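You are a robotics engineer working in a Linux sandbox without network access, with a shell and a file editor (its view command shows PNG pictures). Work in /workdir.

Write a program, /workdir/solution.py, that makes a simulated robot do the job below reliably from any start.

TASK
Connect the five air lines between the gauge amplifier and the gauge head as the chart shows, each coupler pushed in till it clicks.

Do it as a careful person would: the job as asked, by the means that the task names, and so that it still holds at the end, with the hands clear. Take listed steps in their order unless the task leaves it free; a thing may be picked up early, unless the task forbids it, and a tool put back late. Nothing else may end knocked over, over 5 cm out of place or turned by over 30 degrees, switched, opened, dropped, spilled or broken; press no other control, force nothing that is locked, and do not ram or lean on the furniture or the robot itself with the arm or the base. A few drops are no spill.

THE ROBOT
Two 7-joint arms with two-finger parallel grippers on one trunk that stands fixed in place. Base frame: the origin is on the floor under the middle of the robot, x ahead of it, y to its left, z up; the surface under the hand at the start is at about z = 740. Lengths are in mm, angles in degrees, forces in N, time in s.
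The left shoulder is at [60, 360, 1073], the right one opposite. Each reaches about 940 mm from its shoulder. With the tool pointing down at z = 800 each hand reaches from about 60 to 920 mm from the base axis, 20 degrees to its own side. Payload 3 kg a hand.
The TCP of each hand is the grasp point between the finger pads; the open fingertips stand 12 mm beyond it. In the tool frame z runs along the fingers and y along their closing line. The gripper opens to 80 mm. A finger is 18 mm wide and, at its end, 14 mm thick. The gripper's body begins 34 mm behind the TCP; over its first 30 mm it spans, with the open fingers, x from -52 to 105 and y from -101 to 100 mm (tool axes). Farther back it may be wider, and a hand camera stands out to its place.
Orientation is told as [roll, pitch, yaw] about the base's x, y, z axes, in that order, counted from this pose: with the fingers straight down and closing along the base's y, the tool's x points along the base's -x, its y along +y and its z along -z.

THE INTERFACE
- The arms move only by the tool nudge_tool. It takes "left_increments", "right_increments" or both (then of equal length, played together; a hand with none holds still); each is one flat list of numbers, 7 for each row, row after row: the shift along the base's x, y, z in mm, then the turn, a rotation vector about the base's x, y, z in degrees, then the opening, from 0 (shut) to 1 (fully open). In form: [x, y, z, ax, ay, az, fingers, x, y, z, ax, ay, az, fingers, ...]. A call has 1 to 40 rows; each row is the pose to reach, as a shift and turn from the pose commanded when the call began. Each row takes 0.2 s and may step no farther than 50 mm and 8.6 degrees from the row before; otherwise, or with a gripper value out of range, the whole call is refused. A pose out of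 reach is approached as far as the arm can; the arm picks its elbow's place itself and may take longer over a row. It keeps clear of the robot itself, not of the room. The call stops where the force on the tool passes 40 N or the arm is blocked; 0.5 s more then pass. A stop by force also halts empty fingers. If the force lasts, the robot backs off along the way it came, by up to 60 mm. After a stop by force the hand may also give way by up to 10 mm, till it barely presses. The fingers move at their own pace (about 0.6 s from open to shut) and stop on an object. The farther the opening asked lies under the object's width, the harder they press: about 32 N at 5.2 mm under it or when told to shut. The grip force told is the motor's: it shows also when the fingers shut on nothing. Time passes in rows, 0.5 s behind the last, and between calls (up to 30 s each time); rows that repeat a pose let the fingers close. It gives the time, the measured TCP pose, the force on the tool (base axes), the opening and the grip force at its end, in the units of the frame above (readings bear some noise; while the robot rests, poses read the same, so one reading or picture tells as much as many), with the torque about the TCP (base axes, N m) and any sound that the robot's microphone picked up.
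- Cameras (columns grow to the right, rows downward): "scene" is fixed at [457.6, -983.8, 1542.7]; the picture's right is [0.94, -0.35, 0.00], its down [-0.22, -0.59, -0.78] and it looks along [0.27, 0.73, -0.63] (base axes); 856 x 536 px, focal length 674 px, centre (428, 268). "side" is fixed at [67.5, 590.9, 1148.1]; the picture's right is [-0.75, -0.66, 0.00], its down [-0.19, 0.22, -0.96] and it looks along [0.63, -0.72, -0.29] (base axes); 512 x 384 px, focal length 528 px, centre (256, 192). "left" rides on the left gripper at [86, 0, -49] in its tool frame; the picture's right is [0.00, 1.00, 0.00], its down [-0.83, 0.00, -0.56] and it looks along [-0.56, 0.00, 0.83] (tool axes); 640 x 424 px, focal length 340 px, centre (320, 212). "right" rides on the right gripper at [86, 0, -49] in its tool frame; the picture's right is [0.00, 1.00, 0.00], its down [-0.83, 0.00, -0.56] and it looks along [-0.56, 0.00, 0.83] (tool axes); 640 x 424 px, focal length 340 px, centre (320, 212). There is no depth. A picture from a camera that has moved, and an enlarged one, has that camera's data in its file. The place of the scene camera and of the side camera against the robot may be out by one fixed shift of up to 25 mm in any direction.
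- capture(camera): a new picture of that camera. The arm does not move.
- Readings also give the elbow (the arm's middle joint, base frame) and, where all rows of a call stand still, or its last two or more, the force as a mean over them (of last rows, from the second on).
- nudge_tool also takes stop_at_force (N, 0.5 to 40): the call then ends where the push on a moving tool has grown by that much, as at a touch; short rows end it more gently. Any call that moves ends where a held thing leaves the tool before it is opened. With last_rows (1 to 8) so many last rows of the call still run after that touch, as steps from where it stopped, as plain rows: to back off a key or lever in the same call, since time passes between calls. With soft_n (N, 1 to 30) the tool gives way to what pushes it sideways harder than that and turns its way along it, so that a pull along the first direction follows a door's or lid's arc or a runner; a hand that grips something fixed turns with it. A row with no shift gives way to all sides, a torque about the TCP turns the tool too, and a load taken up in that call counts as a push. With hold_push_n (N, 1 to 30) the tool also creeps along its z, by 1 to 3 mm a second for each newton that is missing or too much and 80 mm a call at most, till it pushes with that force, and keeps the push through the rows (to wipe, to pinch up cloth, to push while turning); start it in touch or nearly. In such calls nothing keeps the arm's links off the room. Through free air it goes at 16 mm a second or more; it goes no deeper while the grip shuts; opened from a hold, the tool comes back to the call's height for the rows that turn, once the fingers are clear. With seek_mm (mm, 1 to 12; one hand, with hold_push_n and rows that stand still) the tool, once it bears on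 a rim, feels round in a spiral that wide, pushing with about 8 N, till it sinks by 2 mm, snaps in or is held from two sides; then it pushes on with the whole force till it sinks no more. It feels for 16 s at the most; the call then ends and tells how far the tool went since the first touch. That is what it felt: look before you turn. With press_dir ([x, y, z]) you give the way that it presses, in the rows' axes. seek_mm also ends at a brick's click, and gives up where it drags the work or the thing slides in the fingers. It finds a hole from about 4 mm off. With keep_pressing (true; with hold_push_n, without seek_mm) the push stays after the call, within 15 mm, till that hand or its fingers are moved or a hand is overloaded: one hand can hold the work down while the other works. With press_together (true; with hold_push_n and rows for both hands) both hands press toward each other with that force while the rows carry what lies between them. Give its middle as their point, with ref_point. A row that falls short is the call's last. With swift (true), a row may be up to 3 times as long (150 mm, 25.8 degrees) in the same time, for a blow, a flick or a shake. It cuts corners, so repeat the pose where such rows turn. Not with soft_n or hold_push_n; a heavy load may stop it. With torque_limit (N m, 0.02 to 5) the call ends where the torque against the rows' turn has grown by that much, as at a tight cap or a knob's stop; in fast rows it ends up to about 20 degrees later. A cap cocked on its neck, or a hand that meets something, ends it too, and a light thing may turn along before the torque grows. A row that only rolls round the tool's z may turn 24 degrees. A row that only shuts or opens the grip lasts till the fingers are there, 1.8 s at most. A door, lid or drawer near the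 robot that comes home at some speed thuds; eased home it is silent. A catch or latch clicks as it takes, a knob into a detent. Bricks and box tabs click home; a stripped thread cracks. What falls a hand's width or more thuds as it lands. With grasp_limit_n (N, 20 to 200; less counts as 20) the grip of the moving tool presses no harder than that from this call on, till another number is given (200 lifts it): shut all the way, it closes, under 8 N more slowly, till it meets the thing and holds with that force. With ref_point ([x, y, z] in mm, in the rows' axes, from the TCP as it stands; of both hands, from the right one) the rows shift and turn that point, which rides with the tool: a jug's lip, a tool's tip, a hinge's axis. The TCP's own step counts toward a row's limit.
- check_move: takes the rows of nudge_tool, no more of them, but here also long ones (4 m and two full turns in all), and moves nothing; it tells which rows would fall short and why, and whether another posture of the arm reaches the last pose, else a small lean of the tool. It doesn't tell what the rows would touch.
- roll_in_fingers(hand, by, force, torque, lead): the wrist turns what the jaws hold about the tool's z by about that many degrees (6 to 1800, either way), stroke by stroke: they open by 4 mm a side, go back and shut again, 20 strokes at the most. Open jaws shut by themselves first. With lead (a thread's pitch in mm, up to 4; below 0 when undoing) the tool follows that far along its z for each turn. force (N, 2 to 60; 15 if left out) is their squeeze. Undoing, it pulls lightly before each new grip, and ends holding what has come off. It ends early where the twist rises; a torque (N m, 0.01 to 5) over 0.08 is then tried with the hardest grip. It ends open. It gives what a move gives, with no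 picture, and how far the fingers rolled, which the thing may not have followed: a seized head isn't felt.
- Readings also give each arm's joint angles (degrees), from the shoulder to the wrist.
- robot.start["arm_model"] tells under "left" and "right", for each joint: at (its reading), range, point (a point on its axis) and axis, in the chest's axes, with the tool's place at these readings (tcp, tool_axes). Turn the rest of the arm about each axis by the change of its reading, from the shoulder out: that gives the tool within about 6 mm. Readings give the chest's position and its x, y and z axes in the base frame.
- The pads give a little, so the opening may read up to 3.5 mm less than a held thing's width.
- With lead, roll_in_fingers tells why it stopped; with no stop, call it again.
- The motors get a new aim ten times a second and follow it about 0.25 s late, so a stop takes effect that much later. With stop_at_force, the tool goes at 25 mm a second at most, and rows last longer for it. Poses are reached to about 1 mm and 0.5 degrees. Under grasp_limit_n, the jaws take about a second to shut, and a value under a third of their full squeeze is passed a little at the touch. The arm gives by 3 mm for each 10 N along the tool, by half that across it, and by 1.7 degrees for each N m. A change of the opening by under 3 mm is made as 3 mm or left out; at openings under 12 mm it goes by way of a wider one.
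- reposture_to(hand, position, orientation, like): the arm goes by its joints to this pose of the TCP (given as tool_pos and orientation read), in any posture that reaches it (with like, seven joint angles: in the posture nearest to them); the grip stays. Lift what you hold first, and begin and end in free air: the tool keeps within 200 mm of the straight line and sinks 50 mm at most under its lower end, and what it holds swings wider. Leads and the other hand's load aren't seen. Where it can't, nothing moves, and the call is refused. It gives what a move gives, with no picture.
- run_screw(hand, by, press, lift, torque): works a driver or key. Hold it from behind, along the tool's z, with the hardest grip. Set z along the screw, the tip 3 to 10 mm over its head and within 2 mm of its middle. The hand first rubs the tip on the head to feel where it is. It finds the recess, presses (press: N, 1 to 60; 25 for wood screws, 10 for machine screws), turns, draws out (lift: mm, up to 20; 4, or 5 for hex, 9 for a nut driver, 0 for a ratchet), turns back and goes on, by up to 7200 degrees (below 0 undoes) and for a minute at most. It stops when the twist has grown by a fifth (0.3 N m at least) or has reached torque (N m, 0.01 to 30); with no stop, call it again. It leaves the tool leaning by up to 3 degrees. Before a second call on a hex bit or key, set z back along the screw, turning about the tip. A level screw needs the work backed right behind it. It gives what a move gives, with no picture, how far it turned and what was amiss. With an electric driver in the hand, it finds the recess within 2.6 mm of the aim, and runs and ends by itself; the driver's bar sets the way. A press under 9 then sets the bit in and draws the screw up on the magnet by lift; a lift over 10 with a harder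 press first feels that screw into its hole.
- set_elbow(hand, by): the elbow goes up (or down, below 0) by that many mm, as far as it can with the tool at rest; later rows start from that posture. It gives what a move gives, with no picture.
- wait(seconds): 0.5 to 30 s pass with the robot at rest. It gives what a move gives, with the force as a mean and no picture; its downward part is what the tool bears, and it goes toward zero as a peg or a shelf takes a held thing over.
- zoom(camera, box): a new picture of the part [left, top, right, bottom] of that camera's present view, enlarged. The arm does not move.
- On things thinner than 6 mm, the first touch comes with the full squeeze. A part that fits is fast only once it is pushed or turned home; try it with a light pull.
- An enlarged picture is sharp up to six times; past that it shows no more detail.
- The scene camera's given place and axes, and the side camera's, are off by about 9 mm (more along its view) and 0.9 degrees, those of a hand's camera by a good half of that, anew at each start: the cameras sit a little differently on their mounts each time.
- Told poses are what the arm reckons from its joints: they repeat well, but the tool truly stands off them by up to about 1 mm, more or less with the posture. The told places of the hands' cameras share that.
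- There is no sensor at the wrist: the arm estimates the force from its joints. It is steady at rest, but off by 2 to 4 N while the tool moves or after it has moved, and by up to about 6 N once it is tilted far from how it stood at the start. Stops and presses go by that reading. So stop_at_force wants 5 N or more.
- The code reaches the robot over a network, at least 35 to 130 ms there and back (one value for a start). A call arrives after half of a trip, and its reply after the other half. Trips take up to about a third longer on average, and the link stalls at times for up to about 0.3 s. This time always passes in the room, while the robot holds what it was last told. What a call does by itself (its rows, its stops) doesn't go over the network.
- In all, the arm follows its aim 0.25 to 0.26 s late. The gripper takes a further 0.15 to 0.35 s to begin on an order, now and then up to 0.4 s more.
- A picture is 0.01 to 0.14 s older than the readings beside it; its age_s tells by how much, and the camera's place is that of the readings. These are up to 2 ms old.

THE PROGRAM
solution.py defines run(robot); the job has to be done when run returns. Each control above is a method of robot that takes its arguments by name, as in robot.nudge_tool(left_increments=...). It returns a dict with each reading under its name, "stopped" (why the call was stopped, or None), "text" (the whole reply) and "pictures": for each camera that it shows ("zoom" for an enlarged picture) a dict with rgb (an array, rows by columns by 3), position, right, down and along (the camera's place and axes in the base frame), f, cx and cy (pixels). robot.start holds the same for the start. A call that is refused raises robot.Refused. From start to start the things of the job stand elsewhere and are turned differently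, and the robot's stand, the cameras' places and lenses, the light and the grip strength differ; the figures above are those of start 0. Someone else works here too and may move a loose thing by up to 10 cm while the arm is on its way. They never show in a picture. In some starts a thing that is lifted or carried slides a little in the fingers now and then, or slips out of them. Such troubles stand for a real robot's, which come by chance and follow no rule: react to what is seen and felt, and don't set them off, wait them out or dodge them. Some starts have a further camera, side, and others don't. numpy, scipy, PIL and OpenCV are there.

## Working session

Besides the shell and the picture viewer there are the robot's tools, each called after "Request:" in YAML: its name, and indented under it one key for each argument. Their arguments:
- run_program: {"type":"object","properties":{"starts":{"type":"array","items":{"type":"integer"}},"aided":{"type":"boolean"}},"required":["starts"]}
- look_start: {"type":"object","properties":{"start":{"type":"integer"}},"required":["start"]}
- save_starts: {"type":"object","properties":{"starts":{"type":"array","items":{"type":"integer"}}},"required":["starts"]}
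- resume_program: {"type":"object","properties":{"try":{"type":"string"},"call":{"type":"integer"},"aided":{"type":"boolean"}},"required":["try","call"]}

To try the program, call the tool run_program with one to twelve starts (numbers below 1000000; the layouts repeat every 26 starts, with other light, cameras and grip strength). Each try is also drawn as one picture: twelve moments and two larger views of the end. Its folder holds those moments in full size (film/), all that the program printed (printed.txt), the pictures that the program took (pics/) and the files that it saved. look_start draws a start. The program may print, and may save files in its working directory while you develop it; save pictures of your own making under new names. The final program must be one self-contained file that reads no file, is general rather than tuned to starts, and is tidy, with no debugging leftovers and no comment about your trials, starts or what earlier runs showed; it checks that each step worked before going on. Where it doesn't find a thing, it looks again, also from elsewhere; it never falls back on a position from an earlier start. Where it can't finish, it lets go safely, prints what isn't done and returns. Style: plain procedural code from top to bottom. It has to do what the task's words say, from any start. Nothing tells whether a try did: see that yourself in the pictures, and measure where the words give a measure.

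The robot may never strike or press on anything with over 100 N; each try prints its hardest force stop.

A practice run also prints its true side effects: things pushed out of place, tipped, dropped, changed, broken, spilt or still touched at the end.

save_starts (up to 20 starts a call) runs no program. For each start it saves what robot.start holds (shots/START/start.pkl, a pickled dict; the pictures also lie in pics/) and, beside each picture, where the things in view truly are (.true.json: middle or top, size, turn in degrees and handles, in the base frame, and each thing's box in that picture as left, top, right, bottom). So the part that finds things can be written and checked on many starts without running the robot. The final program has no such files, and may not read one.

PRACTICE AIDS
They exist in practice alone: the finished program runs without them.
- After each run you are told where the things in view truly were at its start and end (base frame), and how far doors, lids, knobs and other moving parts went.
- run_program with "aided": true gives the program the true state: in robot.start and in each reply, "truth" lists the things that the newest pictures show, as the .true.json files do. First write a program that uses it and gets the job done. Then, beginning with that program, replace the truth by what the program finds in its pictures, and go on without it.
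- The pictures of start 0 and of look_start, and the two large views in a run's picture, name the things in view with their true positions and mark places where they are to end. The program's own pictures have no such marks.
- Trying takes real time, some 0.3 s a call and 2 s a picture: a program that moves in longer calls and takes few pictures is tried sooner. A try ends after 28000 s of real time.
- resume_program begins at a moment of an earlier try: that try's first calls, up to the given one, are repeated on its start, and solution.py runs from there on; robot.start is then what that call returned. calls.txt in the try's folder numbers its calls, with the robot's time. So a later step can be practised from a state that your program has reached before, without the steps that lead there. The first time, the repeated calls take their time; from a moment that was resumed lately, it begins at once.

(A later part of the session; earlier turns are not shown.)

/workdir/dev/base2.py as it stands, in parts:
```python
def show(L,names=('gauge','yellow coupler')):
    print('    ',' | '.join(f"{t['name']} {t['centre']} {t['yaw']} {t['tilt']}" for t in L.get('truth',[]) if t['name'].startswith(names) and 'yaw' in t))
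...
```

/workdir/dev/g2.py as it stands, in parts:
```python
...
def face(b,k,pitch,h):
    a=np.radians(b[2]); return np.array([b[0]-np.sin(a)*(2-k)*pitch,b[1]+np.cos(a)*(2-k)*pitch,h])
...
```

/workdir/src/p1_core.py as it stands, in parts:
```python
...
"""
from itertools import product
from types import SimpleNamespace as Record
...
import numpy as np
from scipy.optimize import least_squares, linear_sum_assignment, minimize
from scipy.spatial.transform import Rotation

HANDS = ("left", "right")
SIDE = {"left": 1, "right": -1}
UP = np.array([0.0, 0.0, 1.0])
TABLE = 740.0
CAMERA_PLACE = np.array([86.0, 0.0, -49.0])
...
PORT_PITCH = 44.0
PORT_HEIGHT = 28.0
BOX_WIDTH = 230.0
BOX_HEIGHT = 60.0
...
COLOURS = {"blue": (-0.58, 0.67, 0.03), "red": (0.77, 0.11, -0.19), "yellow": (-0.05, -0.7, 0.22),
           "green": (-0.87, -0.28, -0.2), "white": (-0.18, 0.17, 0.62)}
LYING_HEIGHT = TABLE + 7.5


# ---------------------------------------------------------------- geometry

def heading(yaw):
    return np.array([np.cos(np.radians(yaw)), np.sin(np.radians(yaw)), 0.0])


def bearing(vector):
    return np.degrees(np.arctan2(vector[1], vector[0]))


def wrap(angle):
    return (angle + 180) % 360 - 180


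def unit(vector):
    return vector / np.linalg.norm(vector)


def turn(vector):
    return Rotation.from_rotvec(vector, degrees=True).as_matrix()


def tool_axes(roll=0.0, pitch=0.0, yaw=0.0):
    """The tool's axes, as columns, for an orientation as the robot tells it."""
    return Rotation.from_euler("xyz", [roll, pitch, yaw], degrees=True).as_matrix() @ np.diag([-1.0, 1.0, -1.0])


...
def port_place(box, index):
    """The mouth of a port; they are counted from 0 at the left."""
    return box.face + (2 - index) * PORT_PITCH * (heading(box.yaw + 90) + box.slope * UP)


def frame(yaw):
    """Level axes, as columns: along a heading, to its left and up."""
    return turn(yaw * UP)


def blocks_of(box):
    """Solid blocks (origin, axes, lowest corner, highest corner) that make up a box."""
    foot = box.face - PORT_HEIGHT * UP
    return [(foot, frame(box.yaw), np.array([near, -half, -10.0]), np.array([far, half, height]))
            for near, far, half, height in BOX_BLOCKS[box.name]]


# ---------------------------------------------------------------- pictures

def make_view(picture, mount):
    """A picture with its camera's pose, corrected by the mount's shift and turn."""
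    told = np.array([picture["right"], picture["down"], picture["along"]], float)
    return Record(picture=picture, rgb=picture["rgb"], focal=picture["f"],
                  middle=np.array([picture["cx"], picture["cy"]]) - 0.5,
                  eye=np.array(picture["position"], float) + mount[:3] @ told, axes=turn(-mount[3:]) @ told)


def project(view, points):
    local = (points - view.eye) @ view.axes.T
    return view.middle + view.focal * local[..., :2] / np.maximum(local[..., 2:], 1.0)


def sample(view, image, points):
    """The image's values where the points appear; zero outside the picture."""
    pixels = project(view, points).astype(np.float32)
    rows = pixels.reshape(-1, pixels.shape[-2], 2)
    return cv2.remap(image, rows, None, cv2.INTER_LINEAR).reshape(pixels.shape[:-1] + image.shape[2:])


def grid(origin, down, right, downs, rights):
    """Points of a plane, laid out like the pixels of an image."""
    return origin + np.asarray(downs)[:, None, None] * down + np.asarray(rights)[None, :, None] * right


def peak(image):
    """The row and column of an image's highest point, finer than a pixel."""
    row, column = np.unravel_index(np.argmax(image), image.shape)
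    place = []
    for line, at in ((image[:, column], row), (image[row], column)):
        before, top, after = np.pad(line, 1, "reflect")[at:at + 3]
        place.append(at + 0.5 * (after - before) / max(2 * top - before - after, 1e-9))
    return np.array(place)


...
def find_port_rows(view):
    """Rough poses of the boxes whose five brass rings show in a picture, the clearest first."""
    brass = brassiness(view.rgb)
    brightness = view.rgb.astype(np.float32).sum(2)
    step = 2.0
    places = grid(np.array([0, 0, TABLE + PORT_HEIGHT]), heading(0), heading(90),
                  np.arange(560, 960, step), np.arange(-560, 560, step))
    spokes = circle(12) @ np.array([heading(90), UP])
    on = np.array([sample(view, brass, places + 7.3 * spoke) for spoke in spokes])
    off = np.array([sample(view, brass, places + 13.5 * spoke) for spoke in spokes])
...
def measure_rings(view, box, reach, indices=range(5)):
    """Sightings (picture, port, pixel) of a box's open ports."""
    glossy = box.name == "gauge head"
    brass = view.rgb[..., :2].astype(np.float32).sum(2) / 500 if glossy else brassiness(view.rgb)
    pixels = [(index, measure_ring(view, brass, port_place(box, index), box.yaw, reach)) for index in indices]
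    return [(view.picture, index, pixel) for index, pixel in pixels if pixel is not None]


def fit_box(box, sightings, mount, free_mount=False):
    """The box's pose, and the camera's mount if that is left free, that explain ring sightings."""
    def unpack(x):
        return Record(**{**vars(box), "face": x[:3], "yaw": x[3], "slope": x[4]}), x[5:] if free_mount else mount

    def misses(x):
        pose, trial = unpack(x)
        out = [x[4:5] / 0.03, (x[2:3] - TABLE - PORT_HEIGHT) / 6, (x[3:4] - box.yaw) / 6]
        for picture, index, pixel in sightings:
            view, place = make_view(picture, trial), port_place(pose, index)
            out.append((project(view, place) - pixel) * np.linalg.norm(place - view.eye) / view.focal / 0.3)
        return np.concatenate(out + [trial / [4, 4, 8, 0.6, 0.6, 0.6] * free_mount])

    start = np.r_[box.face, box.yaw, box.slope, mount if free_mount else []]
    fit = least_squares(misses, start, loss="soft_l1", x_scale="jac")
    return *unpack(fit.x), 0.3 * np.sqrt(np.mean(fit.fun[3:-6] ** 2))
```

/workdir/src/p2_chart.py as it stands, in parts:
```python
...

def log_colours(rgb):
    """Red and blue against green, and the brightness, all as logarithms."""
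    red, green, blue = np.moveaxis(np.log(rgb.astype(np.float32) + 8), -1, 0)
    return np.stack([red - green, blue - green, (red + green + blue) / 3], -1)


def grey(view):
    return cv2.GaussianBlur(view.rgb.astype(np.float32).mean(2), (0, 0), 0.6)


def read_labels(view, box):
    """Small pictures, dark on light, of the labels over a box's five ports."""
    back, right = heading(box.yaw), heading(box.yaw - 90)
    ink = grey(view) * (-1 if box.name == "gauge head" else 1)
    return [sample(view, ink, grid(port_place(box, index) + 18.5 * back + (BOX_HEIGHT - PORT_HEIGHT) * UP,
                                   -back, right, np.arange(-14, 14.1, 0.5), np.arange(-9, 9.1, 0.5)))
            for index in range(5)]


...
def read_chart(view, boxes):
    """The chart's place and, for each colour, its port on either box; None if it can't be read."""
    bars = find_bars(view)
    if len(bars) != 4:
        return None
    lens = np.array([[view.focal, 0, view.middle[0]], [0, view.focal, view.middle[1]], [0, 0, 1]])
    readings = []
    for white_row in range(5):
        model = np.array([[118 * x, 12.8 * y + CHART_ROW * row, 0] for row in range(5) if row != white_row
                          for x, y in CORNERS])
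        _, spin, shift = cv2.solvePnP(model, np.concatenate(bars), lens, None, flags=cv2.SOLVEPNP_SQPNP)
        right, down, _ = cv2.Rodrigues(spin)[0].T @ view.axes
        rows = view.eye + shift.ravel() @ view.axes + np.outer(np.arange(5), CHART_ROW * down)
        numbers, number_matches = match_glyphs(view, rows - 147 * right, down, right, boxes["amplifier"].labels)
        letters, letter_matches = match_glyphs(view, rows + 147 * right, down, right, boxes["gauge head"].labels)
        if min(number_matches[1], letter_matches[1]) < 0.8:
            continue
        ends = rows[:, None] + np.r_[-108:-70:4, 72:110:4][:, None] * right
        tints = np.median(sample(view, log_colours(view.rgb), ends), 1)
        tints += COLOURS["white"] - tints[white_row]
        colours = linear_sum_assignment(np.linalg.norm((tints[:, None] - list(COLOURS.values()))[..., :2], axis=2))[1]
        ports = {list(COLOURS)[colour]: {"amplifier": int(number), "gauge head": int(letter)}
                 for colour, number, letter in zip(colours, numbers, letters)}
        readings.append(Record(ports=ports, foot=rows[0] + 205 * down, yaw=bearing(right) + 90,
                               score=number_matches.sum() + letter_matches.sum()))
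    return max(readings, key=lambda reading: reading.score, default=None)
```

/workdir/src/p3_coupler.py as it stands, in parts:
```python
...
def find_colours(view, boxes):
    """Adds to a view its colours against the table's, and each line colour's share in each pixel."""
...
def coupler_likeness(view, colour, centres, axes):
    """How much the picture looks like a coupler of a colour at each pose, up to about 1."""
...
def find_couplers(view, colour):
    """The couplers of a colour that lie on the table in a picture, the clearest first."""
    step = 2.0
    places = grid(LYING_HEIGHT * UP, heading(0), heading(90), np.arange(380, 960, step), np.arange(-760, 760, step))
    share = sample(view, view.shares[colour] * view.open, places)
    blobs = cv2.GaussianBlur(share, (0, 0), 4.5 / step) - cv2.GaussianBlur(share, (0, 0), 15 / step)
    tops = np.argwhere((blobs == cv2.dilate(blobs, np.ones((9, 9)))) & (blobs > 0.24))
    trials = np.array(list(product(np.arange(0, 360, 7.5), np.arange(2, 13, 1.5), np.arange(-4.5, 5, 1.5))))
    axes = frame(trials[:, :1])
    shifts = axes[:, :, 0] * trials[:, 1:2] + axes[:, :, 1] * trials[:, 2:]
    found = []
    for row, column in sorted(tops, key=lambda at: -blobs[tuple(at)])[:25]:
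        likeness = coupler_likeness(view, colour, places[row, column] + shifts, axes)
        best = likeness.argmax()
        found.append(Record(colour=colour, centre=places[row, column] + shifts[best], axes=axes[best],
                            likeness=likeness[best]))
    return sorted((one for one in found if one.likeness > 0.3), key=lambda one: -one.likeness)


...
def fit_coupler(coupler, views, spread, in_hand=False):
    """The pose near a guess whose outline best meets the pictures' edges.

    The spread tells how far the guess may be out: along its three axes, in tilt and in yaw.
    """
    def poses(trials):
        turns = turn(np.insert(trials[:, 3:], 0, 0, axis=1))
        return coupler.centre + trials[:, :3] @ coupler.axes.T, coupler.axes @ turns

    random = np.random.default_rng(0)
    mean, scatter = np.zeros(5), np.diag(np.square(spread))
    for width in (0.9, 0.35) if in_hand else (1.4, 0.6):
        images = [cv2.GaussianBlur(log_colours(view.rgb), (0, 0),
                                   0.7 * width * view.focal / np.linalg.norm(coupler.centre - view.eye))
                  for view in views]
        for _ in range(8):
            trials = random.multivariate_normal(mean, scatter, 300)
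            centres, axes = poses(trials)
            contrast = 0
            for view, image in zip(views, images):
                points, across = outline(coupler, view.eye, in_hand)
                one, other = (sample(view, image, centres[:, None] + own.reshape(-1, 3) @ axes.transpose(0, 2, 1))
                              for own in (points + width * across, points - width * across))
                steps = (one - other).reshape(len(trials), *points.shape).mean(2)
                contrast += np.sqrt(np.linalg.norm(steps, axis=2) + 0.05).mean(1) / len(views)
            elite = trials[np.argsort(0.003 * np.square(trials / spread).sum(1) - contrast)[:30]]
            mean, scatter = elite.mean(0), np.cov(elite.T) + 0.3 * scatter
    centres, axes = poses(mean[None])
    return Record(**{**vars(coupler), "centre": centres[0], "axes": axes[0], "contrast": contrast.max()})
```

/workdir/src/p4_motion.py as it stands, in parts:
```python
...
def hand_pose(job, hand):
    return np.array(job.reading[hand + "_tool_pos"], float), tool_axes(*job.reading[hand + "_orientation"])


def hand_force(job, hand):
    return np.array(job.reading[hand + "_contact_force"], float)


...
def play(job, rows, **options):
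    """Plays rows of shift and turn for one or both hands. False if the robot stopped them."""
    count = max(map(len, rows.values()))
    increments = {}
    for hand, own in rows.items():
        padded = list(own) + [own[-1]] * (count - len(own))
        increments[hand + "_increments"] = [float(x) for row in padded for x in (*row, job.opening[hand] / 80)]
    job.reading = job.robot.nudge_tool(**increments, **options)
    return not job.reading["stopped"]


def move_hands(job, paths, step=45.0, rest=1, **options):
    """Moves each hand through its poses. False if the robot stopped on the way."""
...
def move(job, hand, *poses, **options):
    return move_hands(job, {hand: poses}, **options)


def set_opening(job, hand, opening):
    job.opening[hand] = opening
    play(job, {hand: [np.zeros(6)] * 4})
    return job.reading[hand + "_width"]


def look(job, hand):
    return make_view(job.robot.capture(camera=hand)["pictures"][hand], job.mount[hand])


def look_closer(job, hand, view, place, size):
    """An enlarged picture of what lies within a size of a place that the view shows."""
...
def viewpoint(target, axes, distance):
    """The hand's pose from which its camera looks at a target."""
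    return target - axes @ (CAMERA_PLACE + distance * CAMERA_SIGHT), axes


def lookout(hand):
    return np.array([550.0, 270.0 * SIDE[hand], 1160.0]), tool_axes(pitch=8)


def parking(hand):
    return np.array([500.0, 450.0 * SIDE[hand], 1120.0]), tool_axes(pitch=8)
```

```bash
cd /workdir && python3 - <<'E'
s=open('/workdir/src/p1_core.py').read()
i=s.index('def fit_box')
s=s[:i]+'''def fit_box(box, sightings, mount):
    """The box's pose and the camera's mount that explain sightings of rings from several sides."""
    def pose(x):
        return changed(box, face=x[:3], yaw=x[3], slope=x[4])

    def misses(x):
        out = [[(x[2] - TABLE - PORT_HEIGHT) / 6, (x[3] - box.yaw) / 6, x[4] / 0.03], x[5:] / [4, 4, 8, 0.6, 0.6, 0.6]]
        for picture, index, pixel in sightings:
            view, place = make_view(picture, x[5:]), port_place(pose(x), index)
            out.append((project(view, place) - pixel) * np.linalg.norm(place - view.eye) / view.focal / 0.3)
        return np.concatenate(out)

    fit = least_squares(misses, np.r_[box.face, box.yaw, box.slope, mount], loss="soft_l1", x_scale="jac")
    return pose(fit.x), fit.x[5:], 0.3 * np.sqrt(np.mean(np.square(fit.fun[9:]))) if sightings else np.inf


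def top_strip(view, box, first, last, spare, step):
    """The box's top, from the label of one port to that of another, with a spare border around it."""
    left, right = (first - 2.45) * PORT_PITCH - spare, (last - 1.55) * PORT_PITCH + spare
    places = grid(box.face + (BOX_HEIGHT - PORT_HEIGHT) * UP, heading(box.yaw), heading(box.yaw - 90),
                  np.arange(2 - spare, 35 + spare, step), np.arange(left, right, step))
    return sample(view, grey(view), places)


def follow_box(view, box, first=0, last=4):
    """Where a box stands now, told by the labels on its top; None if they don't show."""
    for spare, step, turns in ((140, 2.0, np.arange(-30, 31, 3)), (8, 1.0, np.arange(-3, 3.1, 0.5))):
        known = top_strip(box.portrait, box.portrait.box, first, last, 0, step)
        matches = [cv2.matchTemplate(top_strip(view, changed(box, yaw=box.yaw + by), first, last, spare, step),
                                     known, cv2.TM_CCOEFF_NORMED) for by in turns]
        best = np.argmax([match.max() for match in matches])
        back, right = peak(matches[best]) * step - spare
        yaw = box.yaw + turns[best]
        box = changed(box, yaw=yaw, face=box.face + back * heading(yaw) + right * heading(yaw - 90))
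    return box if matches[best].max() > 0.7 else None
'''
s=s.replace('''def heading(yaw):''','''def changed(record, **fields):
    return Record(**{**vars(record), **fields})


def heading(yaw):''')
s=s.replace('''# ---------------------------------------------------------------- pictures
''','''def clearance(points, blocks):
    """How near each set of points comes to the blocks; below zero if it reaches into one."""
    nearest = np.full(points.shape[:-2], np.inf)
    for origin, axes, low, high in blocks:
        local = (points - origin) @ axes
        nearest = np.minimum(nearest, np.maximum(low - local, local - high).max(-1).min(-1))
    return nearest


# ---------------------------------------------------------------- pictures
''')
s=s.replace('''def peak(image):''','''def log_colours(rgb):
    """Red and blue against green, and the brightness, all as logarithms."""
    red, green, blue = np.moveaxis(np.log(rgb.astype(np.float32) + 8), -1, 0)
    return np.stack([red - green, blue - green, (red + green + blue) / 3], -1)


def grey(view):
    return cv2.GaussianBlur(view.rgb.astype(np.float32).mean(2), (0, 0), 0.6)


def peak(image):''')
s=s.replace('''LYING_HEIGHT = TABLE + 7.5
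''','''LYING_HEIGHT = TABLE + 7.5
LINE_SPAN = 555.0
SEATED = 12.0
SLEEVE_GRIP = -11.5
''').replace(", minimize","").replace("from scipy.spatial.transform","from scipy.spatial import cKDTree\nfrom scipy.spatial.transform")
open('/workdir/src/p1_core.py','w').write(s)

s=open('/workdir/src/p2_chart.py').read()
i=s.index('def log_colours'); j=s.index('def read_labels')
s=s[:i]+s[j:]
s=s.replace('''def read_labels(view, box):
    """Small pictures, dark on light, of the labels over a box's five ports."""
''','''def read_labels(box):
    """Small pictures, dark on light, of the labels over a box's five ports."""
    view, box = box.portrait, box.portrait.box
''').replace('boxes["amplifier"].labels','labels["amplifier"]').replace('boxes["gauge head"].labels','labels["gauge head"]').replace('''    readings = []
''','''    labels = {name: read_labels(box) for name, box in boxes.items()}
    readings = []
''').replace('''        readings.append(Record(ports=ports, foot=rows[0] + 205 * down, yaw=bearing(right) + 90,
                               score=number_matches.sum() + letter_matches.sum()))''','''        block = rows[0], np.stack([right, down, np.cross(right, down)], 1), [-212, -100, -3], [212, 210, 60]
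        readings.append(Record(ports=ports, block=block, score=number_matches.sum() + letter_matches.sum()))''')
open('/workdir/src/p2_chart.py','w').write(s)

s=open('/workdir/src/p3_coupler.py').read()
s=s.replace('''    return Record(**{**vars(coupler), "centre": centres[0], "axes": axes[0], "contrast": contrast.max()})
''','''    return changed(coupler, centre=centres[0], axes=axes[0], contrast=contrast.max())


def find_hoses(view):
    """For each colour, the places on the table where a hose or a sleeve shows."""
    step = 1.5
    places = grid((TABLE + 3) * UP, heading(0), heading(90), np.arange(420, 900, step), np.arange(-660, 660, step))
    seen = sample(view, cv2.erode(view.open, np.ones((5, 5))), places) > 0
    hoses = {}
    for colour, share in view.shares.items():
        ridges = cv2.morphologyEx(sample(view, share, places), cv2.MORPH_TOPHAT, np.ones((13, 13)))
        hoses[colour] = places[seen & (ridges > 0.3)]
    return hoses
''').replace('''    return sorted((one for one in found if one.likeness > 0.3), key=lambda one: -one.likeness)
''','''    return [one for one in found if one.likeness > 0.4]


def distinct(couplers):
    """The clearest of the sightings that lie at one place, and of those two for each colour."""
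    kept = []
    for one in sorted(couplers, key=lambda one: -one.likeness):
        alike = [other for other in kept if other.colour == one.colour]
        if len(alike) < 2 and all(np.linalg.norm(one.centre - other.centre) > (14, 30)[other.colour == one.colour]
                                  for other in kept):
            kept.append(one)
    return kept
''').replace("in a picture, the clearest first.","in a picture.")
open('/workdir/src/p3_coupler.py','w').write(s)

s=open('/workdir/src/p4_motion.py').read()
s=s.replace('''    job.reading = job.robot.nudge_tool(**increments, **options)
''','''    job.reading = job.robot.nudge_tool(**increments, **options)
    job.snaps += "snap" in job.reading["text"]
''')
s+='''

def rise(job, hand, height):
    """The pose straight above the hand's, at least at a height."""
    place, axes = hand_pose(job, hand)
    return place + max(height - place[2], 0) * UP, axes


def in_reach(hand, place, axes):
    """Whether the arm is long enough for a pose, and its wrist turns far enough."""
    flange = place - 200 * axes[:, 2] - [60, 360 * SIDE[hand], 1073]
    wrist = flange - 88 * unit(flange - (flange @ axes[:, 2]) * axes[:, 2])
    yaw = wrap(bearing(axes[:, 1]) - 90) * SIDE[hand]
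    return np.linalg.norm(wrist) < 703 and -150 < yaw < 128 + bearing(flange) * SIDE[hand]
'''
open('/workdir/src/p4_motion.py','w').write(s)
E
cat > src/p5_survey.py <<'E'


# ---------------------------------------------------------------- getting to know the bench

def find_boxes(job):
    """Rough poses of both boxes, by name; looks from further places till both are seen."""
    found = {}
    for ahead, aside, height in ((570, 185, 1010), (570, 330, 1030), (480, 185, 1060), (640, 200, 1040)):
        move_hands(job, {hand: [(np.array([ahead, aside * SIDE[hand], height]), tool_axes(pitch=-12))]
                         for hand in HANDS})
        rows = [box for hand in HANDS for box in find_port_rows(look(job, hand))]
        found.update({box.name: box for box in sorted(rows, key=lambda box: box.score)})
        if len(found) == 2:
            return found
    raise Unfinished("the amplifier and the gauge head were not both found")


def side_of(job, name):
    """The hand on whose side of the pair a box stands."""
    return "left" if job.boxes[name].face[1] == max(box.face[1] for box in job.boxes.values()) else "right"


def other_hand(hand):
    return HANDS[hand == "left"]


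def measure_box(job, name):
    """Looks at a box's rings from four sides, which also tells how that camera sits on its mount."""
    hand, box, mount = side_of(job, name), job.boxes[name], job.mount[side_of(job, name)]
    sightings = []
    for pitch, yaw in ((-22, 0), (-12, 32), (-12, -32), (0, 0)):
        move_hands(job, {hand: [viewpoint(box.face, tool_axes(0, pitch, box.yaw + yaw), 210)],
                         other_hand(hand): [parking(other_hand(hand))]}, rest=2)
        view = look(job, hand)
        if not sightings:
            box = next((row for row in find_port_rows(view) if row.name == name), box)
        sightings += measure_rings(view, box, 10)
        box, mount, miss = fit_box(box, sightings, mount)
    move(job, hand, lookout(hand))
    if len(sightings) < 10 or miss > 0.5:
        return False
    portrait = changed(make_view(view.picture, mount), box=box)
    job.boxes[name], job.mount[hand] = changed(box, portrait=portrait), mount
    return True


def measure_boxes(job):
    for _ in range(3):
        job.boxes = find_boxes(job)
        if all(measure_box(job, name) for name in job.boxes):
            return
    raise Unfinished("the ports could not be measured")


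def find_chart(job):
    for hand, ahead, aside, height, pitch, yaw in (
            ("right", 640, 400, 1080, -27, 15), ("right", 680, 520, 1080, -30, -5), ("right", 600, 300, 1120, -32, 10),
            ("left", 640, 400, 1080, -27, 15), ("left", 620, 150, 1120, -32, -10), ("right", 620, 150, 1120, -32, -10)):
        move(job, hand, (np.array([ahead, aside * SIDE[hand], height]), tool_axes(0, pitch, yaw * SIDE[hand])))
        chart = read_chart(look(job, hand), job.boxes)
        move(job, hand, lookout(hand))
        if chart:
            return chart
    raise Unfinished("the chart could not be read")


def seated_coupler(job, colour, name, depth=SEATED):
    """A coupler as it sits in its port, with its middle that far before the box's face."""
    box = job.boxes[name]
    port = port_place(box, job.chart.ports[colour][name])
    return Record(colour=colour, centre=port - depth * heading(box.yaw), axes=frame(box.yaw))


def survey(job, shift=(0, 0, 0)):
    """Looks over the bench with both hands: the boxes, the loose couplers and the hoses."""
    for hand in HANDS:
        job.opening[hand] = 40
    move_hands(job, {hand: [rise(job, hand, 920), (lookout(hand)[0] + shift * np.array([1, SIDE[hand], 1]),
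                                                   lookout(hand)[1])] for hand in HANDS}, rest=2)
    views = {hand: look(job, hand) for hand in HANDS}
    for name, box in job.boxes.items():
        now = follow_box(views[side_of(job, name)], box)
        if now and (np.linalg.norm(now.face - box.face) > 8 or abs(now.yaw - box.yaw) > 2.5):
            job.boxes[name] = now
    views = [find_colours(view, job.boxes) for view in views.values()]
    plugged = [seated_coupler(job, *end) for end in job.plugged]
    found = [one for view in views for colour in COLOURS for one in find_couplers(view, colour)
             if all(np.linalg.norm(project(view, one.centre) - project(view, other.centre)) > 20
                    for other in plugged if other.colour == colour)]
    hoses = [find_hoses(view) for view in views]
    job.couplers = distinct(found)
    job.hoses = {colour: np.concatenate([own[colour][own[colour][:, 1] * SIDE[hand] > -20]
                                         for hand, own in zip(HANDS, hoses)]) for colour in COLOURS}
    return views
E
cat > src/p6_grasp.py <<'E'


# ---------------------------------------------------------------- taking hold

def hand_points(opening):
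    """Points on the fingers, the gripper's body and its camera, in the tool's axes."""
    def lattice(xs, ys, zs):
        return [(x, sign * y, z) for x, y, z, sign in product(xs, ys, zs, (-1, 1))]

    pad = opening / 2
    return np.array(lattice((-9, 0, 9), (pad, pad + 7, pad + 14), (12,)) + lattice((-10, 10), (pad + 17,), (0,))
                    + lattice((-11, 11), (pad + 23,), (-20,)) + lattice((-20, 20), np.arange(10, 101, 10), (-34,))
                    + lattice((-32, 32), (30, 65, 100), (-50, -100)) + lattice((-52,), (20,), (-55,))
                    + lattice((70, 88, 105), (6, 18), (-36,)), float)


def solid_blocks(job):
    return [block for box in job.boxes.values() for block in blocks_of(box)] + [job.chart.block]


def coupler_blocks(job, taken):
    """Blocks for all couplers but the one that is being taken."""
    couplers = job.couplers + [seated_coupler(job, *end) for end in job.plugged]
    return [(one.centre, one.axes, [-24, -6, -8], [23, 6, 5]) for one in couplers
            if one.colour != taken.colour or np.linalg.norm(one.centre - taken.centre) > 25]


def handles_of(coupler, hose):
    """Where a line's end can be gripped: (part, place, axes, drawback), the best first."""
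    handles = [(part, coupler.centre + along * coupler.axes[:, 0], coupler.axes, drawback)
               for part, along, drawback in (("sleeve", SLEEVE_GRIP, 0), ("hex", 0, 20), ("hex", 10, 25),
                                             ("sleeve's end", -18, 22))]
    distances = np.linalg.norm(hose - coupler.centre, axis=1)
    for distance in range(42, 260, 14):
        ring = hose[(abs(distances - distance) < 1.5) & ((hose - coupler.centre) @ coupler.axes[:, 0] < 0)]
        if len(ring):
            nearest = ring[np.argmin(np.linalg.norm(ring - handles[-1][1], axis=1))]
            near = hose[np.linalg.norm(hose - nearest, axis=1) < 12]
            way = np.linalg.eigh(np.cov(near.T, bias=True))[1][:, -1]
            if len(near) > 10 and np.linalg.norm(nearest - handles[-1][1]) < 60:
                way *= np.sign(way @ (handles[-1][1] - nearest))
                handles.append(("hose", near.mean(0) - UP, frame(bearing(way)), 40 + distance / 4))
    return handles


def plan_grasp(job, coupler, hoses, hands, pitches=(-8, -16, 0, 12, 20), flips=(0, 1)):
    """The best grip on a line's end that keeps the hand off everything else, or None."""
    solids, others = solid_blocks(job), coupler_blocks(job, coupler)
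    foreign = np.concatenate([points for colour, points in hoses.items() if colour != coupler.colour])
    best = None
    for part, place, axes, drawback in handles_of(coupler, hoses[coupler.colour]):
        if best and best.drawback <= drawback:
            continue
        along, aside, _ = abs((foreign - place) @ axes).T
        beside = np.sum((along < 13) & (aside < 30)) > 3
        across = np.sum((along < 12) & (aside < 6)) > 3
        floor = TABLE + (4.6 if beside else 0.8)
        for roll, (rank, pitch), flip, opening in product((0, 6, -6, 11, -11, 16, -16, 21, -21), enumerate(pitches),
                                                          flips, (26, 21) if part != "hose" else (16,)):
            rolled = axes @ turn([roll, 0, 0])
            tool = rolled @ tool_axes(0, pitch, 180 * flip)
            points = hand_points(opening) @ tool.T
            height = max(6.5, (floor - place[2] - points[:, 2].min()) / rolled[2, 2])
            cost = drawback + 50 * across + abs(roll) + rank + 8 * flip + 3 * (opening == 21) + 2 * (height - 6.5)
            if height > (11.2 if part == "hose" else 13.5) or (best and best.drawback <= cost):
                continue
            tcp = place + height * rolled[:, 2]
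            hand = next((hand for hand in hands if in_reach(hand, tcp, tool)), None)
            if hand and clearance(tcp + points, solids) > 4 and clearance(tcp + points, others) > 3:
                proper = part == "sleeve" and not flip and not roll and pitch < 0 and height < 9
                best = Record(hand=hand, pose=(tcp, tool), opening=opening, part=part, place=place, axes=axes,
                              proper=proper, drawback=cost)
    return best


def look_down(job, hand, coupler, grasp):
    """A picture from straight above the place that the hand is to grip."""
    axes = tool_axes(0, 22, bearing(grasp.pose[1][:, 1]) - 90)
    above = (grasp.place + coupler.centre) / 2 * [1, 1, 0] + (TABLE + 250) * UP - axes @ CAMERA_PLACE
    while not in_reach(hand, above, axes) and np.linalg.norm(above - lookout(hand)[0]) > 30:
        above = above + 20 * unit(lookout(hand)[0] - above)
    job.opening[hand] = grasp.opening
    move_hands(job, {hand: [rise(job, hand, 900), (above, axes)], other_hand(hand): [parking(other_hand(hand))]}, rest=2)
    return find_colours(look(job, hand), job.boxes)


def pick_up(job, coupler, grasp, **choices):
    """Grips a line's end. Returns the grasp, with the coupler as it was seen last, or None."""
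    hand = grasp.hand
    views = [look_down(job, hand, coupler, grasp)]
    near = [one for one in find_couplers(views[0], coupler.colour) if np.linalg.norm(one.centre - coupler.centre) < 25]
    if near:
        coupler = fit_coupler(max(near, key=lambda one: one.likeness), views, [2, 2, 0.5, 1, 6])
    elif grasp.part != "hose":
        return None
    hoses = find_hoses(views[0])
    grasp = plan_grasp(job, coupler, hoses, [hand], **choices)
    if not grasp:
        return None
    job.opening[hand] = grasp.opening
    tcp, tool = grasp.pose
    if not move(job, hand, (tcp + 110 * UP, tool), (tcp + 35 * UP, tool), rest=2):
        return None
    if grasp.part != "hose":
        views.append(find_colours(look(job, hand), job.boxes))
        coupler = fit_coupler(coupler, views, [1.5, 1.5, 3, 4, 3])
        if coupler_likeness(views[1], coupler.colour, coupler.centre[None], coupler.axes[None])[0] < 0.1:
            return None
        grasp = plan_grasp(job, coupler, hoses, [hand], **choices)
        if not grasp:
            return None
        job.opening[hand] = grasp.opening
        tcp, tool = grasp.pose
    move(job, hand, (tcp + 22 * UP, tool))
    move(job, hand, (tcp, tool), step=4, stop_at_force=10)
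    if hand_pose(job, hand)[0][2] > tcp[2] + 4:
        return None
    width = set_opening(job, hand, 0)
    if not (1.2 < width < 6 if grasp.part == "hose" else 5 < width < 22):
        set_opening(job, hand, grasp.opening)
        return None
    return changed(grasp, coupler=coupler, pose=hand_pose(job, hand), width=width)


def holding(job, grasp):
    return job.reading[grasp.hand + "_width"] > 0.45 * grasp.width


def carried(grasp, thing, centre, axes):
    """The hand's pose that brings a thing, as it lay when the hand stood at the grasp's pose, to a new pose."""
    swing = axes @ thing.axes.T
    return centre + swing @ (grasp.pose[0] - thing.centre), swing @ grasp.pose[1]


def held_coupler(job, grasp):
    """The coupler where it is now if it has not slid in the fingers."""
    place, axes = hand_pose(job, grasp.hand)
    swing = axes @ grasp.pose[1].T
    return changed(grasp.coupler, centre=place + swing @ (grasp.coupler.centre - grasp.pose[0]),
                   axes=swing @ grasp.coupler.axes)


def let_go(job, hand, opening=26):
    set_opening(job, hand, opening)
    place, axes = hand_pose(job, hand)
    move(job, hand, (place + 30 * UP, axes), step=15, rest=0)


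def anchor_of(job, coupler):
    """Where the other end of a coupler's line is, and whether it is plugged in."""
    for colour, name in job.plugged:
        if colour == coupler.colour:
            return seated_coupler(job, colour, name, 90).centre, True
    others = [one.centre for one in job.couplers if one.colour == coupler.colour]
    other = max(others, key=lambda centre: np.linalg.norm(centre - coupler.centre), default=coupler.centre)
    if np.linalg.norm(other - coupler.centre) < 30:
        other = coupler.centre - LINE_SPAN * coupler.axes[:, 0]
    return other, False


def free_spot(job, grasp, next_hand):
    """An open place on the table to which the held end can be brought, for a hand to take it anew."""
    coupler = grasp.coupler
    anchor, fast = anchor_of(job, coupler)
    clutter = [points for colour, points in job.hoses.items() if colour != coupler.colour]
    clutter = cKDTree(np.concatenate(clutter + [[block[0] + along * block[1][:, 0] for along in (-20, 0, 25)]
                                                for block in coupler_blocks(job, coupler)] + [[np.zeros(3)]]))
    solids, spots = solid_blocks(job), []
    for x, y in product(np.arange(475, 720, 12), np.arange(-540, 541, 15)):
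        centre = np.array([x, y, LYING_HEIGHT])
        span = np.linalg.norm(centre - anchor)
        yaw = np.clip(abs(bearing(centre - anchor)), 70, 100) * np.sign(y - anchor[1])
        if span > (430 if fast else LINE_SPAN + 150) or abs(wrap(yaw - bearing(coupler.axes[:, 0]))) > 150:
            continue
        room = clutter.query(centre + np.outer((-20, -10, 10), heading(yaw)))[0].min()
        cost = (np.linalg.norm(centre - coupler.centre) / 4 + 5 * max(48 - room, 0) + 3 * max(500 - x, 0) / 4
                + abs(span - (380 if fast else LINE_SPAN - 20)) / 4)
        spots.append((cost, Record(centre=centre, axes=frame(yaw))))
    for _, spot in sorted(spots, key=lambda entry: entry[0]):
        tcp, tool = spot.centre + spot.axes @ [SLEEVE_GRIP, 0, 6.5], spot.axes @ tool_axes(pitch=-8)
        now = carried(grasp, changed(coupler, axes=frame(bearing(coupler.axes[:, 0]))), spot.centre, spot.axes)
        if (clearance(tcp + hand_points(26) @ tool.T, solids) > 25 and in_reach(next_hand, tcp, tool)
                and in_reach(grasp.hand, *now) and clearance(now[0] + hand_points(26) @ now[1].T, solids) > 10):
            return now
    return None


def lay_down(job, grasp, next_hand):
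    """Puts the held end down in the open and lets go of it."""
    hand = grasp.hand
    place, axes = hand_pose(job, hand)
    tcp, tool = free_spot(job, grasp, next_hand) or grasp.pose
    height = 10 if grasp.part == "hose" else 30
    away = unit((tcp - place) * [1, 1, 0] + 0.01)
    move(job, hand, (place + max(tcp[2] + height - place[2], 0) * UP + 10 * away, axes), (tcp + height * UP, tool),
         step=25)
    move(job, hand, (tcp + UP, tool), step=5, stop_at_force=8)
    let_go(job, hand, grasp.opening)
E
cat > src/p7_plug.py <<'E'


# ---------------------------------------------------------------- plugging in

def plugging_hands(job, colour, name):
    """The hands that reach a port, the better first, each with the pitch that it needs."""
    seat, choices = seated_coupler(job, colour, name), []
    for pitch, hand in product((-8, -16), (side_of(job, name), other_hand(side_of(job, name)))):
        if in_reach(hand, seat.centre + seat.axes @ [SLEEVE_GRIP + 3, 0, 6.5], seat.axes @ tool_axes(pitch=pitch)):
            choices.append((hand, pitch))
    return sorted(choices, key=lambda choice: choice[0] != side_of(job, name))


def check_grip(job, grasp, view):
    """The grasp as an enlarged picture shows it now; None if the coupler sits badly in the fingers."""
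    if not 12.3 < job.reading[grasp.hand + "_width"] < 14.8:
        return None
    place, axes = hand_pose(job, grasp.hand)
    guess = held_coupler(job, grasp)
    ahead = unit(guess.axes[:, 0] - (guess.axes[:, 0] @ axes[:, 1]) * axes[:, 1])
    guess = changed(guess, centre=guess.centre - ((guess.centre - place) @ axes[:, 1]) * axes[:, 1],
                    axes=np.stack([ahead, axes[:, 1], np.cross(ahead, axes[:, 1])], 1))
    closer = look_closer(job, grasp.hand, view, guess.centre - 8 * ahead, 16)
    coupler = fit_coupler(guess, [closer], [1.5, 0.7, 2.5, 5, 0.5], in_hand=True)
    along, _, below = (place - coupler.centre) @ coupler.axes
    pitch = np.degrees(np.arcsin(coupler.axes[:, 0] @ axes[:, 2]))
    if not (-16.5 < along < -8 and 0 < below < 10.5 and 0 < pitch < 22):
        return None
    return changed(grasp, coupler=coupler, pose=(place, axes))


def sight_port(job, view, colour, name):
    """Brings the box's pose up to date from a picture taken over the port. False if it doesn't show."""
    box, index = job.boxes[name], job.chart.ports[colour][name]
    now = follow_box(view, box, max(index - 1, 0), min(index + 1, 4))
    if not now:
        return False
    if np.linalg.norm(port_place(now, index) - port_place(box, index)) > 6:
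        box = job.boxes[name] = now
    for _, _, pixel in measure_rings(view, box, 8, [index]):
        ray = np.append(pixel - view.middle, view.focal) @ view.axes
        port = port_place(box, index)
        job.boxes[name] = changed(box, face=box.face + view.eye + ray * (port[2] - view.eye[2]) / ray[2] - port)
        return True
    return False


def depth_of(job, grasp, name):
    """How far the held coupler's middle is from being seated."""
    seat = seated_coupler(job, grasp.coupler.colour, name)
    return (seat.centre - held_coupler(job, grasp).centre) @ seat.axes[:, 0]


def enter_port(job, grasp, name):
    """Feeds the nipple into the port, trying around the aim where it meets the rim."""
    hand, seat = grasp.hand, seated_coupler(job, grasp.coupler.colour, name)

    def pose(*offset):
        return carried(grasp, grasp.coupler, seat.centre + seat.axes @ offset, seat.axes)

    move(job, hand, pose(-26, 0, 25), pose(-20, 0, 0), step=20)
    for aside, up in ((0, 0), (0, 3), (0, -3), (3.5, 0), (-3.5, 0)):
        move(job, hand, pose(-17, aside, up), step=4, rest=2)
        if not holding(job, grasp):
            return False
        free = hand_force(job, hand)
        for short in (11, 8.5, 6, 3.5):
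            move(job, hand, pose(-short, aside, up), step=3, rest=2)
            if (free - hand_force(job, hand)) @ seat.axes[:, 0] > 10:
                break
        if depth_of(job, grasp, name) < 9:
            return True
        move(job, hand, pose(-17, aside, up), step=4)
    return False


def twist_ranges(job, grasp, pivot, ahead):
    """How far the hand can turn either way about the port's axis."""
    place, axes = hand_pose(job, grasp.hand)
    points = place + 5 * ahead + hand_points(14) @ axes.T - pivot
    return [sign * next((angle for angle in (12, 9, 6) if clearance(pivot + points @ turn(sign * angle * ahead).T,
                                                                    solid_blocks(job)) > 1), 4) for sign in (1, -1)]


def push_home(job, grasp, name, snaps):
    """Presses the coupler in, turning it a little to and fro, till it clicks."""
    hand, ahead = grasp.hand, heading(job.boxes[name].yaw)
    for push in (12, 12, 12, 12, 13, 14, 14, 15, 16, 16, 17, 17):
        clicked = job.snaps > snaps
        pivot = held_coupler(job, grasp).centre
        offset = pivot - hand_pose(job, hand)[0]
        angles = np.outer(twist_ranges(job, grasp, pivot, ahead), (0.5, 1, 0.5, 0)).ravel()
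        play(job, {hand: [np.r_[0, 0, 0, angle * ahead] for angle in (*angles, 0)]}, hold_push_n=push,
             press_dir=ahead.tolist(), ref_point=(offset - (offset @ ahead) * ahead).tolist())
        if clicked or not holding(job, grasp) or depth_of(job, grasp, name) < -6:
            break
    return job.snaps > snaps


def plug_in(job, grasp, name):
    """Carries the held coupler to its port and pushes it home. True once it has clicked."""
    hand, colour = grasp.hand, grasp.coupler.colour
    index = job.chart.ports[colour][name]
    place, axes = hand_pose(job, hand)
    path = [(place + 20 * UP - 5 * grasp.coupler.axes[:, 0], axes)]
    for aside in np.array([22, -22, 40]) * (1 if index > 2 else -1):
        seat = seated_coupler(job, colour, name)
        over = carried(grasp, grasp.coupler, seat.centre + seat.axes @ [-26, aside, 105], seat.axes)
        if not move(job, hand, *path, over, step=25, rest=2) or not holding(job, grasp):
            return False
        path = []
        view = look(job, hand)
        if sight_port(job, view, colour, name):
            break
    else:
        return False
    grasp = check_grip(job, grasp, view)
    if not grasp:
        return False
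    snaps = job.snaps
    if enter_port(job, grasp, name) and push_home(job, grasp, name, snaps):
        return True
    place, axes = hand_pose(job, hand)
    move(job, hand, (place - 25 * seat.axes[:, 0], axes), (place + seat.axes @ [-35, 0, 40], axes), step=6)
    return False
E
cat > src/p8_main.py <<'E'


# ---------------------------------------------------------------- the job

class Unfinished(Exception):
    """The job cannot go on."""


def box_beside(job, coupler):
    """The box that a coupler lies beside, so that its hose runs under that box or round its corner."""
    for box in job.boxes.values():
        behind, aside, _ = (coupler.centre - box.face) @ frame(box.yaw)
        outward = np.sign(aside) * coupler.axes[:, 0] @ heading(box.yaw + 90)
        if behind > 0 and np.sign(aside) == SIDE[side_of(job, box.name)] and outward > 0.5:
            return box
    return None


def haul_out(job, coupler, box):
    """Draws a line out from under a box by pulling its end toward the robot."""
    hand = side_of(job, box.name)
    choices = dict(flips=(1,), pitches=(0, 12, -8))
    grasp = plan_grasp(job, coupler, job.hoses, [hand], **choices)
    grasp = grasp and pick_up(job, coupler, grasp, **choices)
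    if not grasp:
        return
    coupler = grasp.coupler
    level = changed(coupler, axes=frame(bearing(coupler.axes[:, 0])))
    corner = box.face + SIDE[hand] * BOX_WIDTH / 2 * heading(box.yaw + 90)
    span = np.linalg.norm((coupler.centre - corner)[:2])
    start = bearing(coupler.centre - corner)
    end = box.yaw + SIDE[hand] * 165

    def pose(distance, yaw):
        return carried(grasp, level, corner + distance * heading(yaw) + 8 * UP, frame(yaw))

    move(job, hand, (grasp.pose[0] + 25 * UP - 8 * level.axes[:, 0], grasp.pose[1]), step=10)
    move(job, hand, *[pose(span - 10, yaw) for yaw in np.linspace(start, end, 6)[1:]], step=15)
    for distance in np.arange(span + 10, corner[0] - 440, 15):
        move(job, hand, pose(distance, end), step=5, rest=2)
        if not holding(job, grasp):
            break
    lay_down(job, grasp, hand)


def open_ends(job):
    """The loose couplers, each with the box that it is to go to, in the order in which they are best done."""
    ends = []
    for colour in COLOURS:
        names = sorted((name for name in job.boxes if (colour, name) not in job.plugged),
                       key=lambda name: job.boxes[name].face[1])
        loose = sorted((one for one in job.couplers if one.colour == colour), key=lambda one: one.centre[1])
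        if len(loose) > len(names):
            loose = sorted(loose, key=lambda one: -one.likeness)[:len(names)]
        if len(loose) < len(names):
            names = [names[int(one.axes[1, 0] > 0)] for one in loose]
        for coupler, name in zip(loose, names):
            begun = any(colour == done for done, _ in job.plugged)
            nearness = max(one.centre[0] for one in loose) + 0.1 * coupler.centre[0]
            ends.append((job.failures[colour, name] * 300 - 400 * begun - nearness, coupler, name))
    return [end[1:] for end in sorted(ends, key=lambda end: end[0])]


def work_on(job, coupler, name):
    """Plugs a coupler in, or else moves it to where it can be taken properly."""
    plugging_hand, pitch = plugging_hands(job, coupler.colour, name)[0]
    choices = dict(pitches=(pitch, -24 - pitch, 0, 12, 20))
    grasp = plan_grasp(job, coupler, job.hoses, [plugging_hand, other_hand(plugging_hand)], **choices)
    grasp = grasp and pick_up(job, coupler, grasp, **choices)
    if not grasp:
        return False
    if grasp.proper and grasp.hand == plugging_hand:
        if plug_in(job, grasp, name):
            job.plugged.append((coupler.colour, name))
            let_go(job, grasp.hand)
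            return True
        lay_down(job, grasp, plugging_hand)
        return False
    lay_down(job, grasp, plugging_hand)
    return True


def connect_lines(job):
    for _ in range(40):
        survey(job)
        if len(job.plugged) == 10:
            return
        trapped = [(one, box_beside(job, one)) for one in job.couplers if box_beside(job, one)]
        ends = open_ends(job)
        if trapped:
            haul_out(job, *trapped[0])
            survey(job)
            measure_box(job, trapped[0][1].name)
        elif ends:
            coupler, name = ends[0]
            job.failures[coupler.colour, name] += not work_on(job, coupler, name)
        else:
            return


def run(robot):
    job = Record(robot=robot, reading=robot.start, opening={hand: 80 for hand in HANDS}, snaps=0,
                 mount={hand: np.zeros(6) for hand in HANDS}, plugged=[], failures=Counter())
    measure_boxes(job)
    job.chart = find_chart(job)
    connect_lines(job)
E
sed -i 's/^from itertools import product/from collections import Counter\nfrom itertools import product/' src/p1_core.py
cat > dev/trace.py <<'E'


# ======== development tracing (not part of the final program)
import pickle as _pk, time as _time
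np.set_printoptions(precision=1,suppress=True,linewidth=250)
_S=Record(n=0,truth=None,job=None,log=open('log.txt','w'),t0=_time.time())
def _log(*a):
    print('%6.1f'%_S.job.reading['time'] if _S.job else '',*a,file=_S.log,flush=True)
def _keep(name,**kw):
    _S.n+=1; _pk.dump(dict(truth=_S.truth,read={k:v for k,v in _S.job.reading.items() if k not in('pictures','arm_model')},**kw),open('%03d_%s.pkl'%(_S.n,name),'wb')); return _S.n
class _Robot:
    def __init__(s,r): s.r=r; s.start=r.start; s.Refused=r.Refused; s.calls=0
    def __getattr__(s,k):
        def f(**kw):
            L=getattr(s.r,k)(**kw); s.calls+=1
            if L.get('truth') and k=='capture': _S.truth=L['truth']
            if L.get('stopped'): _log('   STOP',str(L['stopped'])[:100])
            for l in L['text'].split('\n'):
                if 'heard' in l or 'short' in l: _log('   TEXT',l[:160])
            return L
        return f
def _err(c):
    T=[t for t in _S.truth or [] if t['name']==c.colour+' coupler']
    if not T: return ''
    t=min(T,key=lambda t:np.linalg.norm(c.centre-t['centre']))
    return 'err %s yaw %.0f tilt %.0f/%.0f'%((c.centre-t['centre'])@c.axes,(bearing(c.axes[:,0])-t['yaw'])%180-90,np.degrees(np.arcsin(c.axes[2,0])),t['tilt']-90)
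def _slim(v): return Record(picture=v.picture,eye=v.eye,axes=v.axes,focal=v.focal,middle=v.middle,rgb=v.rgb)
def _wrap(name,after):
    f=globals()[name]
    def g(*a,**k):
        if a and hasattr(a[0],'robot'): _S.job=a[0]
        r=f(*a,**k); after(r,*a,**k); return r
    globals()[name]=g
def _g(g): return g and '%s %s rpy %s z %.1f open %d cost %.0f %s'%(g.hand,g.part,Rotation.from_matrix(g.pose[1]@np.diag([-1,1,-1])).as_euler('xyz',degrees=True).round(),g.pose[0][2],g.opening,g.drawback,'proper' if g.proper else '')
def _state(job): return {k:v for k,v in vars(job).items() if k not in('robot','reading')}
_wrap('measure_box',lambda r,job,n:_log('box',n,r,job.boxes[n].face,'%.1f %.1f'%(job.boxes[n].yaw,job.boxes[n].slope*176)))
_wrap('find_chart',lambda r,job:_log('chart',[(c[0],*p.values()) for c,p in r.ports.items()]))
_wrap('survey',lambda r,job,*a,**k:_log('SURVEY #%d call %d'%(_keep('survey',views=[_slim(v) for v in r],job=_state(job)),job.robot.calls),len(job.plugged),'in;',*['%s(%d,%d,%d|%.1f)'%(c.colour[0],*c.centre[:2],bearing(c.axes[:,0]),c.likeness) for c in sorted(job.couplers,key=lambda c:c.colour)]))
_wrap('fit_coupler',lambda r,c,views,spread,in_hand=False:_log('  fit #%d'%_keep('hand' if in_hand else 'fit%d'%len(views),guess=c,views=[_slim(v) for v in views],result=r),'hand' if in_hand else len(views),r.colour,r.centre,'d',(r.centre-c.centre)@c.axes,'c %.2f'%r.contrast,_err(r)))
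_wrap('plan_grasp',lambda r,*a,**k:_log('  plan',_g(r)))
_wrap('pick_up',lambda r,job,c,*a,**k:_log(' pick',c.colour,r and 'width %.1f z %.1f'%(r.width,r.pose[0][2])))
_wrap('sight_port',lambda r,job,v,c,n:_log('  port #%d'%_keep('port',views=[_slim(v)],job=_state(job),end=(c,n)),c,n,r,job.boxes[n].face))
_wrap('check_grip',lambda r,job,g,v:_log('  grip',job.reading[g.hand+'_width'],r and ((r.pose[0]-r.coupler.centre)@r.coupler.axes,round(float(np.degrees(np.arcsin(r.coupler.axes[:,0]@r.pose[1][:,2]))),1))))
_wrap('depth_of',lambda r,job,g,n:_log('   depth %.1f'%r,hand_force(job,g.hand)@frame(job.boxes[n].yaw),job.reading[g.hand+'_width']))
_wrap('plug_in',lambda r,job,g,n:_log(' PLUG',g.coupler.colour,n,r))
_wrap('lay_down',lambda r,job,g,h:_log(' LAID',g.coupler.colour,hand_pose(job,g.hand)[0]))
_wrap('holding',lambda r,job,g:(not r or abs(hand_force(job,g.hand)).max()>8) and _log('   hold',r,hand_pose(job,g.hand)[0],hand_force(job,g.hand),job.reading[g.hand+'_width']))
_run=run
def run(robot):
    try: _run(_Robot(robot))
    finally:
        j=_S.job; print('plugged',len(j.plugged),'failures',{k[0][0]+k[1][0]:v for k,v in j.failures.items() if v},'real %.0f'%(_time.time()-_S.t0))
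E
cat > mk.sh <<'E'
#!/bin/sh
cd /workdir; cat src/p*.py "$@" > solution.py; python3 -m py_compile solution.py
E
chmod +x mk.sh; ./mk.sh dev/trace.py
```

```text
(no output)
```

Request:
run_program:
  starts: [23]
  aided: true

```text
start 23: the program crashed; ended at 577 s after 354 calls; force stops 2, the hardest at 40 N; side effects: none; picture: runs/021_start23/film.png
truly, at the start (base frame, mm): blue air line middle [619.0, 26.0, 743.0]; blue coupler middle [633.0, 302.0, 747.0], turned 177.0 degrees; blue coupler middle [607.0, -249.0, 747.0], turned -178.0 degrees; red air line middle [615.0, -146.0, 744.0]; red coupler middle [603.0, 129.0, 747.0], turned 169.0 degrees; red coupler middle [636.0, -422.0, 747.0], turned -177.0 degrees; yellow air line middle [719.0, 77.0, 743.0]; yellow coupler middle [740.0, 353.0, 747.0], turned 179.0 degrees; yellow coupler middle [635.0, -181.0, 750.0], turned 146.0 degrees; green air line middle [530.0, -24.0, 743.0]; green coupler middle [554.0, 253.0, 747.0], turned 175.0 degrees; green coupler middle [507.0, -301.0, 747.0], turned 175.0 degrees; white air line middle [722.0, -166.0, 743.0]; white coupler middle [698.0, 111.0, 747.0], turned -175.0 degrees; white coupler middle [748.0, -443.0, 747.0], turned -175.0 degrees; gauge head middle [841.0, -173.0, 795.0], turned -89.0 degrees
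truly, at the end (base frame, mm): blue air line middle [583.0, -88.0, 746.0]; blue coupler middle [620.0, 186.0, 748.0], turned 170.0 degrees; blue coupler middle [552.0, -362.0, 748.0], turned -177.0 degrees; red air line middle [641.0, -111.0, 749.0]; red coupler middle [747.0, 57.0, 748.0], turned 152.0 degrees; red coupler middle [751.0, -264.0, 768.0], turned -88.0 degrees; yellow air line middle [630.0, 11.0, 750.0]; yellow coupler middle [639.0, 261.0, 748.0], turned 176.0 degrees; yellow coupler middle [746.0, -88.0, 768.0], turned -89.0 degrees; green air line middle [530.0, -24.0, 743.0]; green coupler middle [554.0, 253.0, 747.0], turned 175.0 degrees; green coupler middle [507.0, -301.0, 748.0], turned 175.0 degrees; white air line middle [589.0, -44.0, 754.0]; white coupler middle [520.0, 192.0, 748.0], turned -11.0 degrees; white coupler middle [747.0, -132.0, 768.0], turned -88.0 degrees
plugged 3 failures {'wa': 1, 'ya': 2, 'ra': 2, 'bg': 1, 'ba': 1} real 922
Traceback (most recent call last):
  File "solution.py", line 1161, in run
    try: _run(_Robot(robot))
         ~~~~^^^^^^^^^^^^^^^
  File "solution.py", line 1111, in run
    connect_lines(job)
    ~~~~~~~~~~~~~^^^^^
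  File "solution.py", line 1101, in connect_lines
    job.failures[coupler.colour, name] += not work_on(job, coupler, name)
                                              ~~~~~~~^^^^^^^^^^^^^^^^^^^^
  File "solution.py", line 1071, in work_on
    plugging_hand, pitch = plugging_hands(job, coupler.colour, name)[0]
                           ~~~~~~~~~~~~~~~~~~~~~~~~~~~~~~~~~~~~~~~~~^^^
IndexError: list index out of range
```

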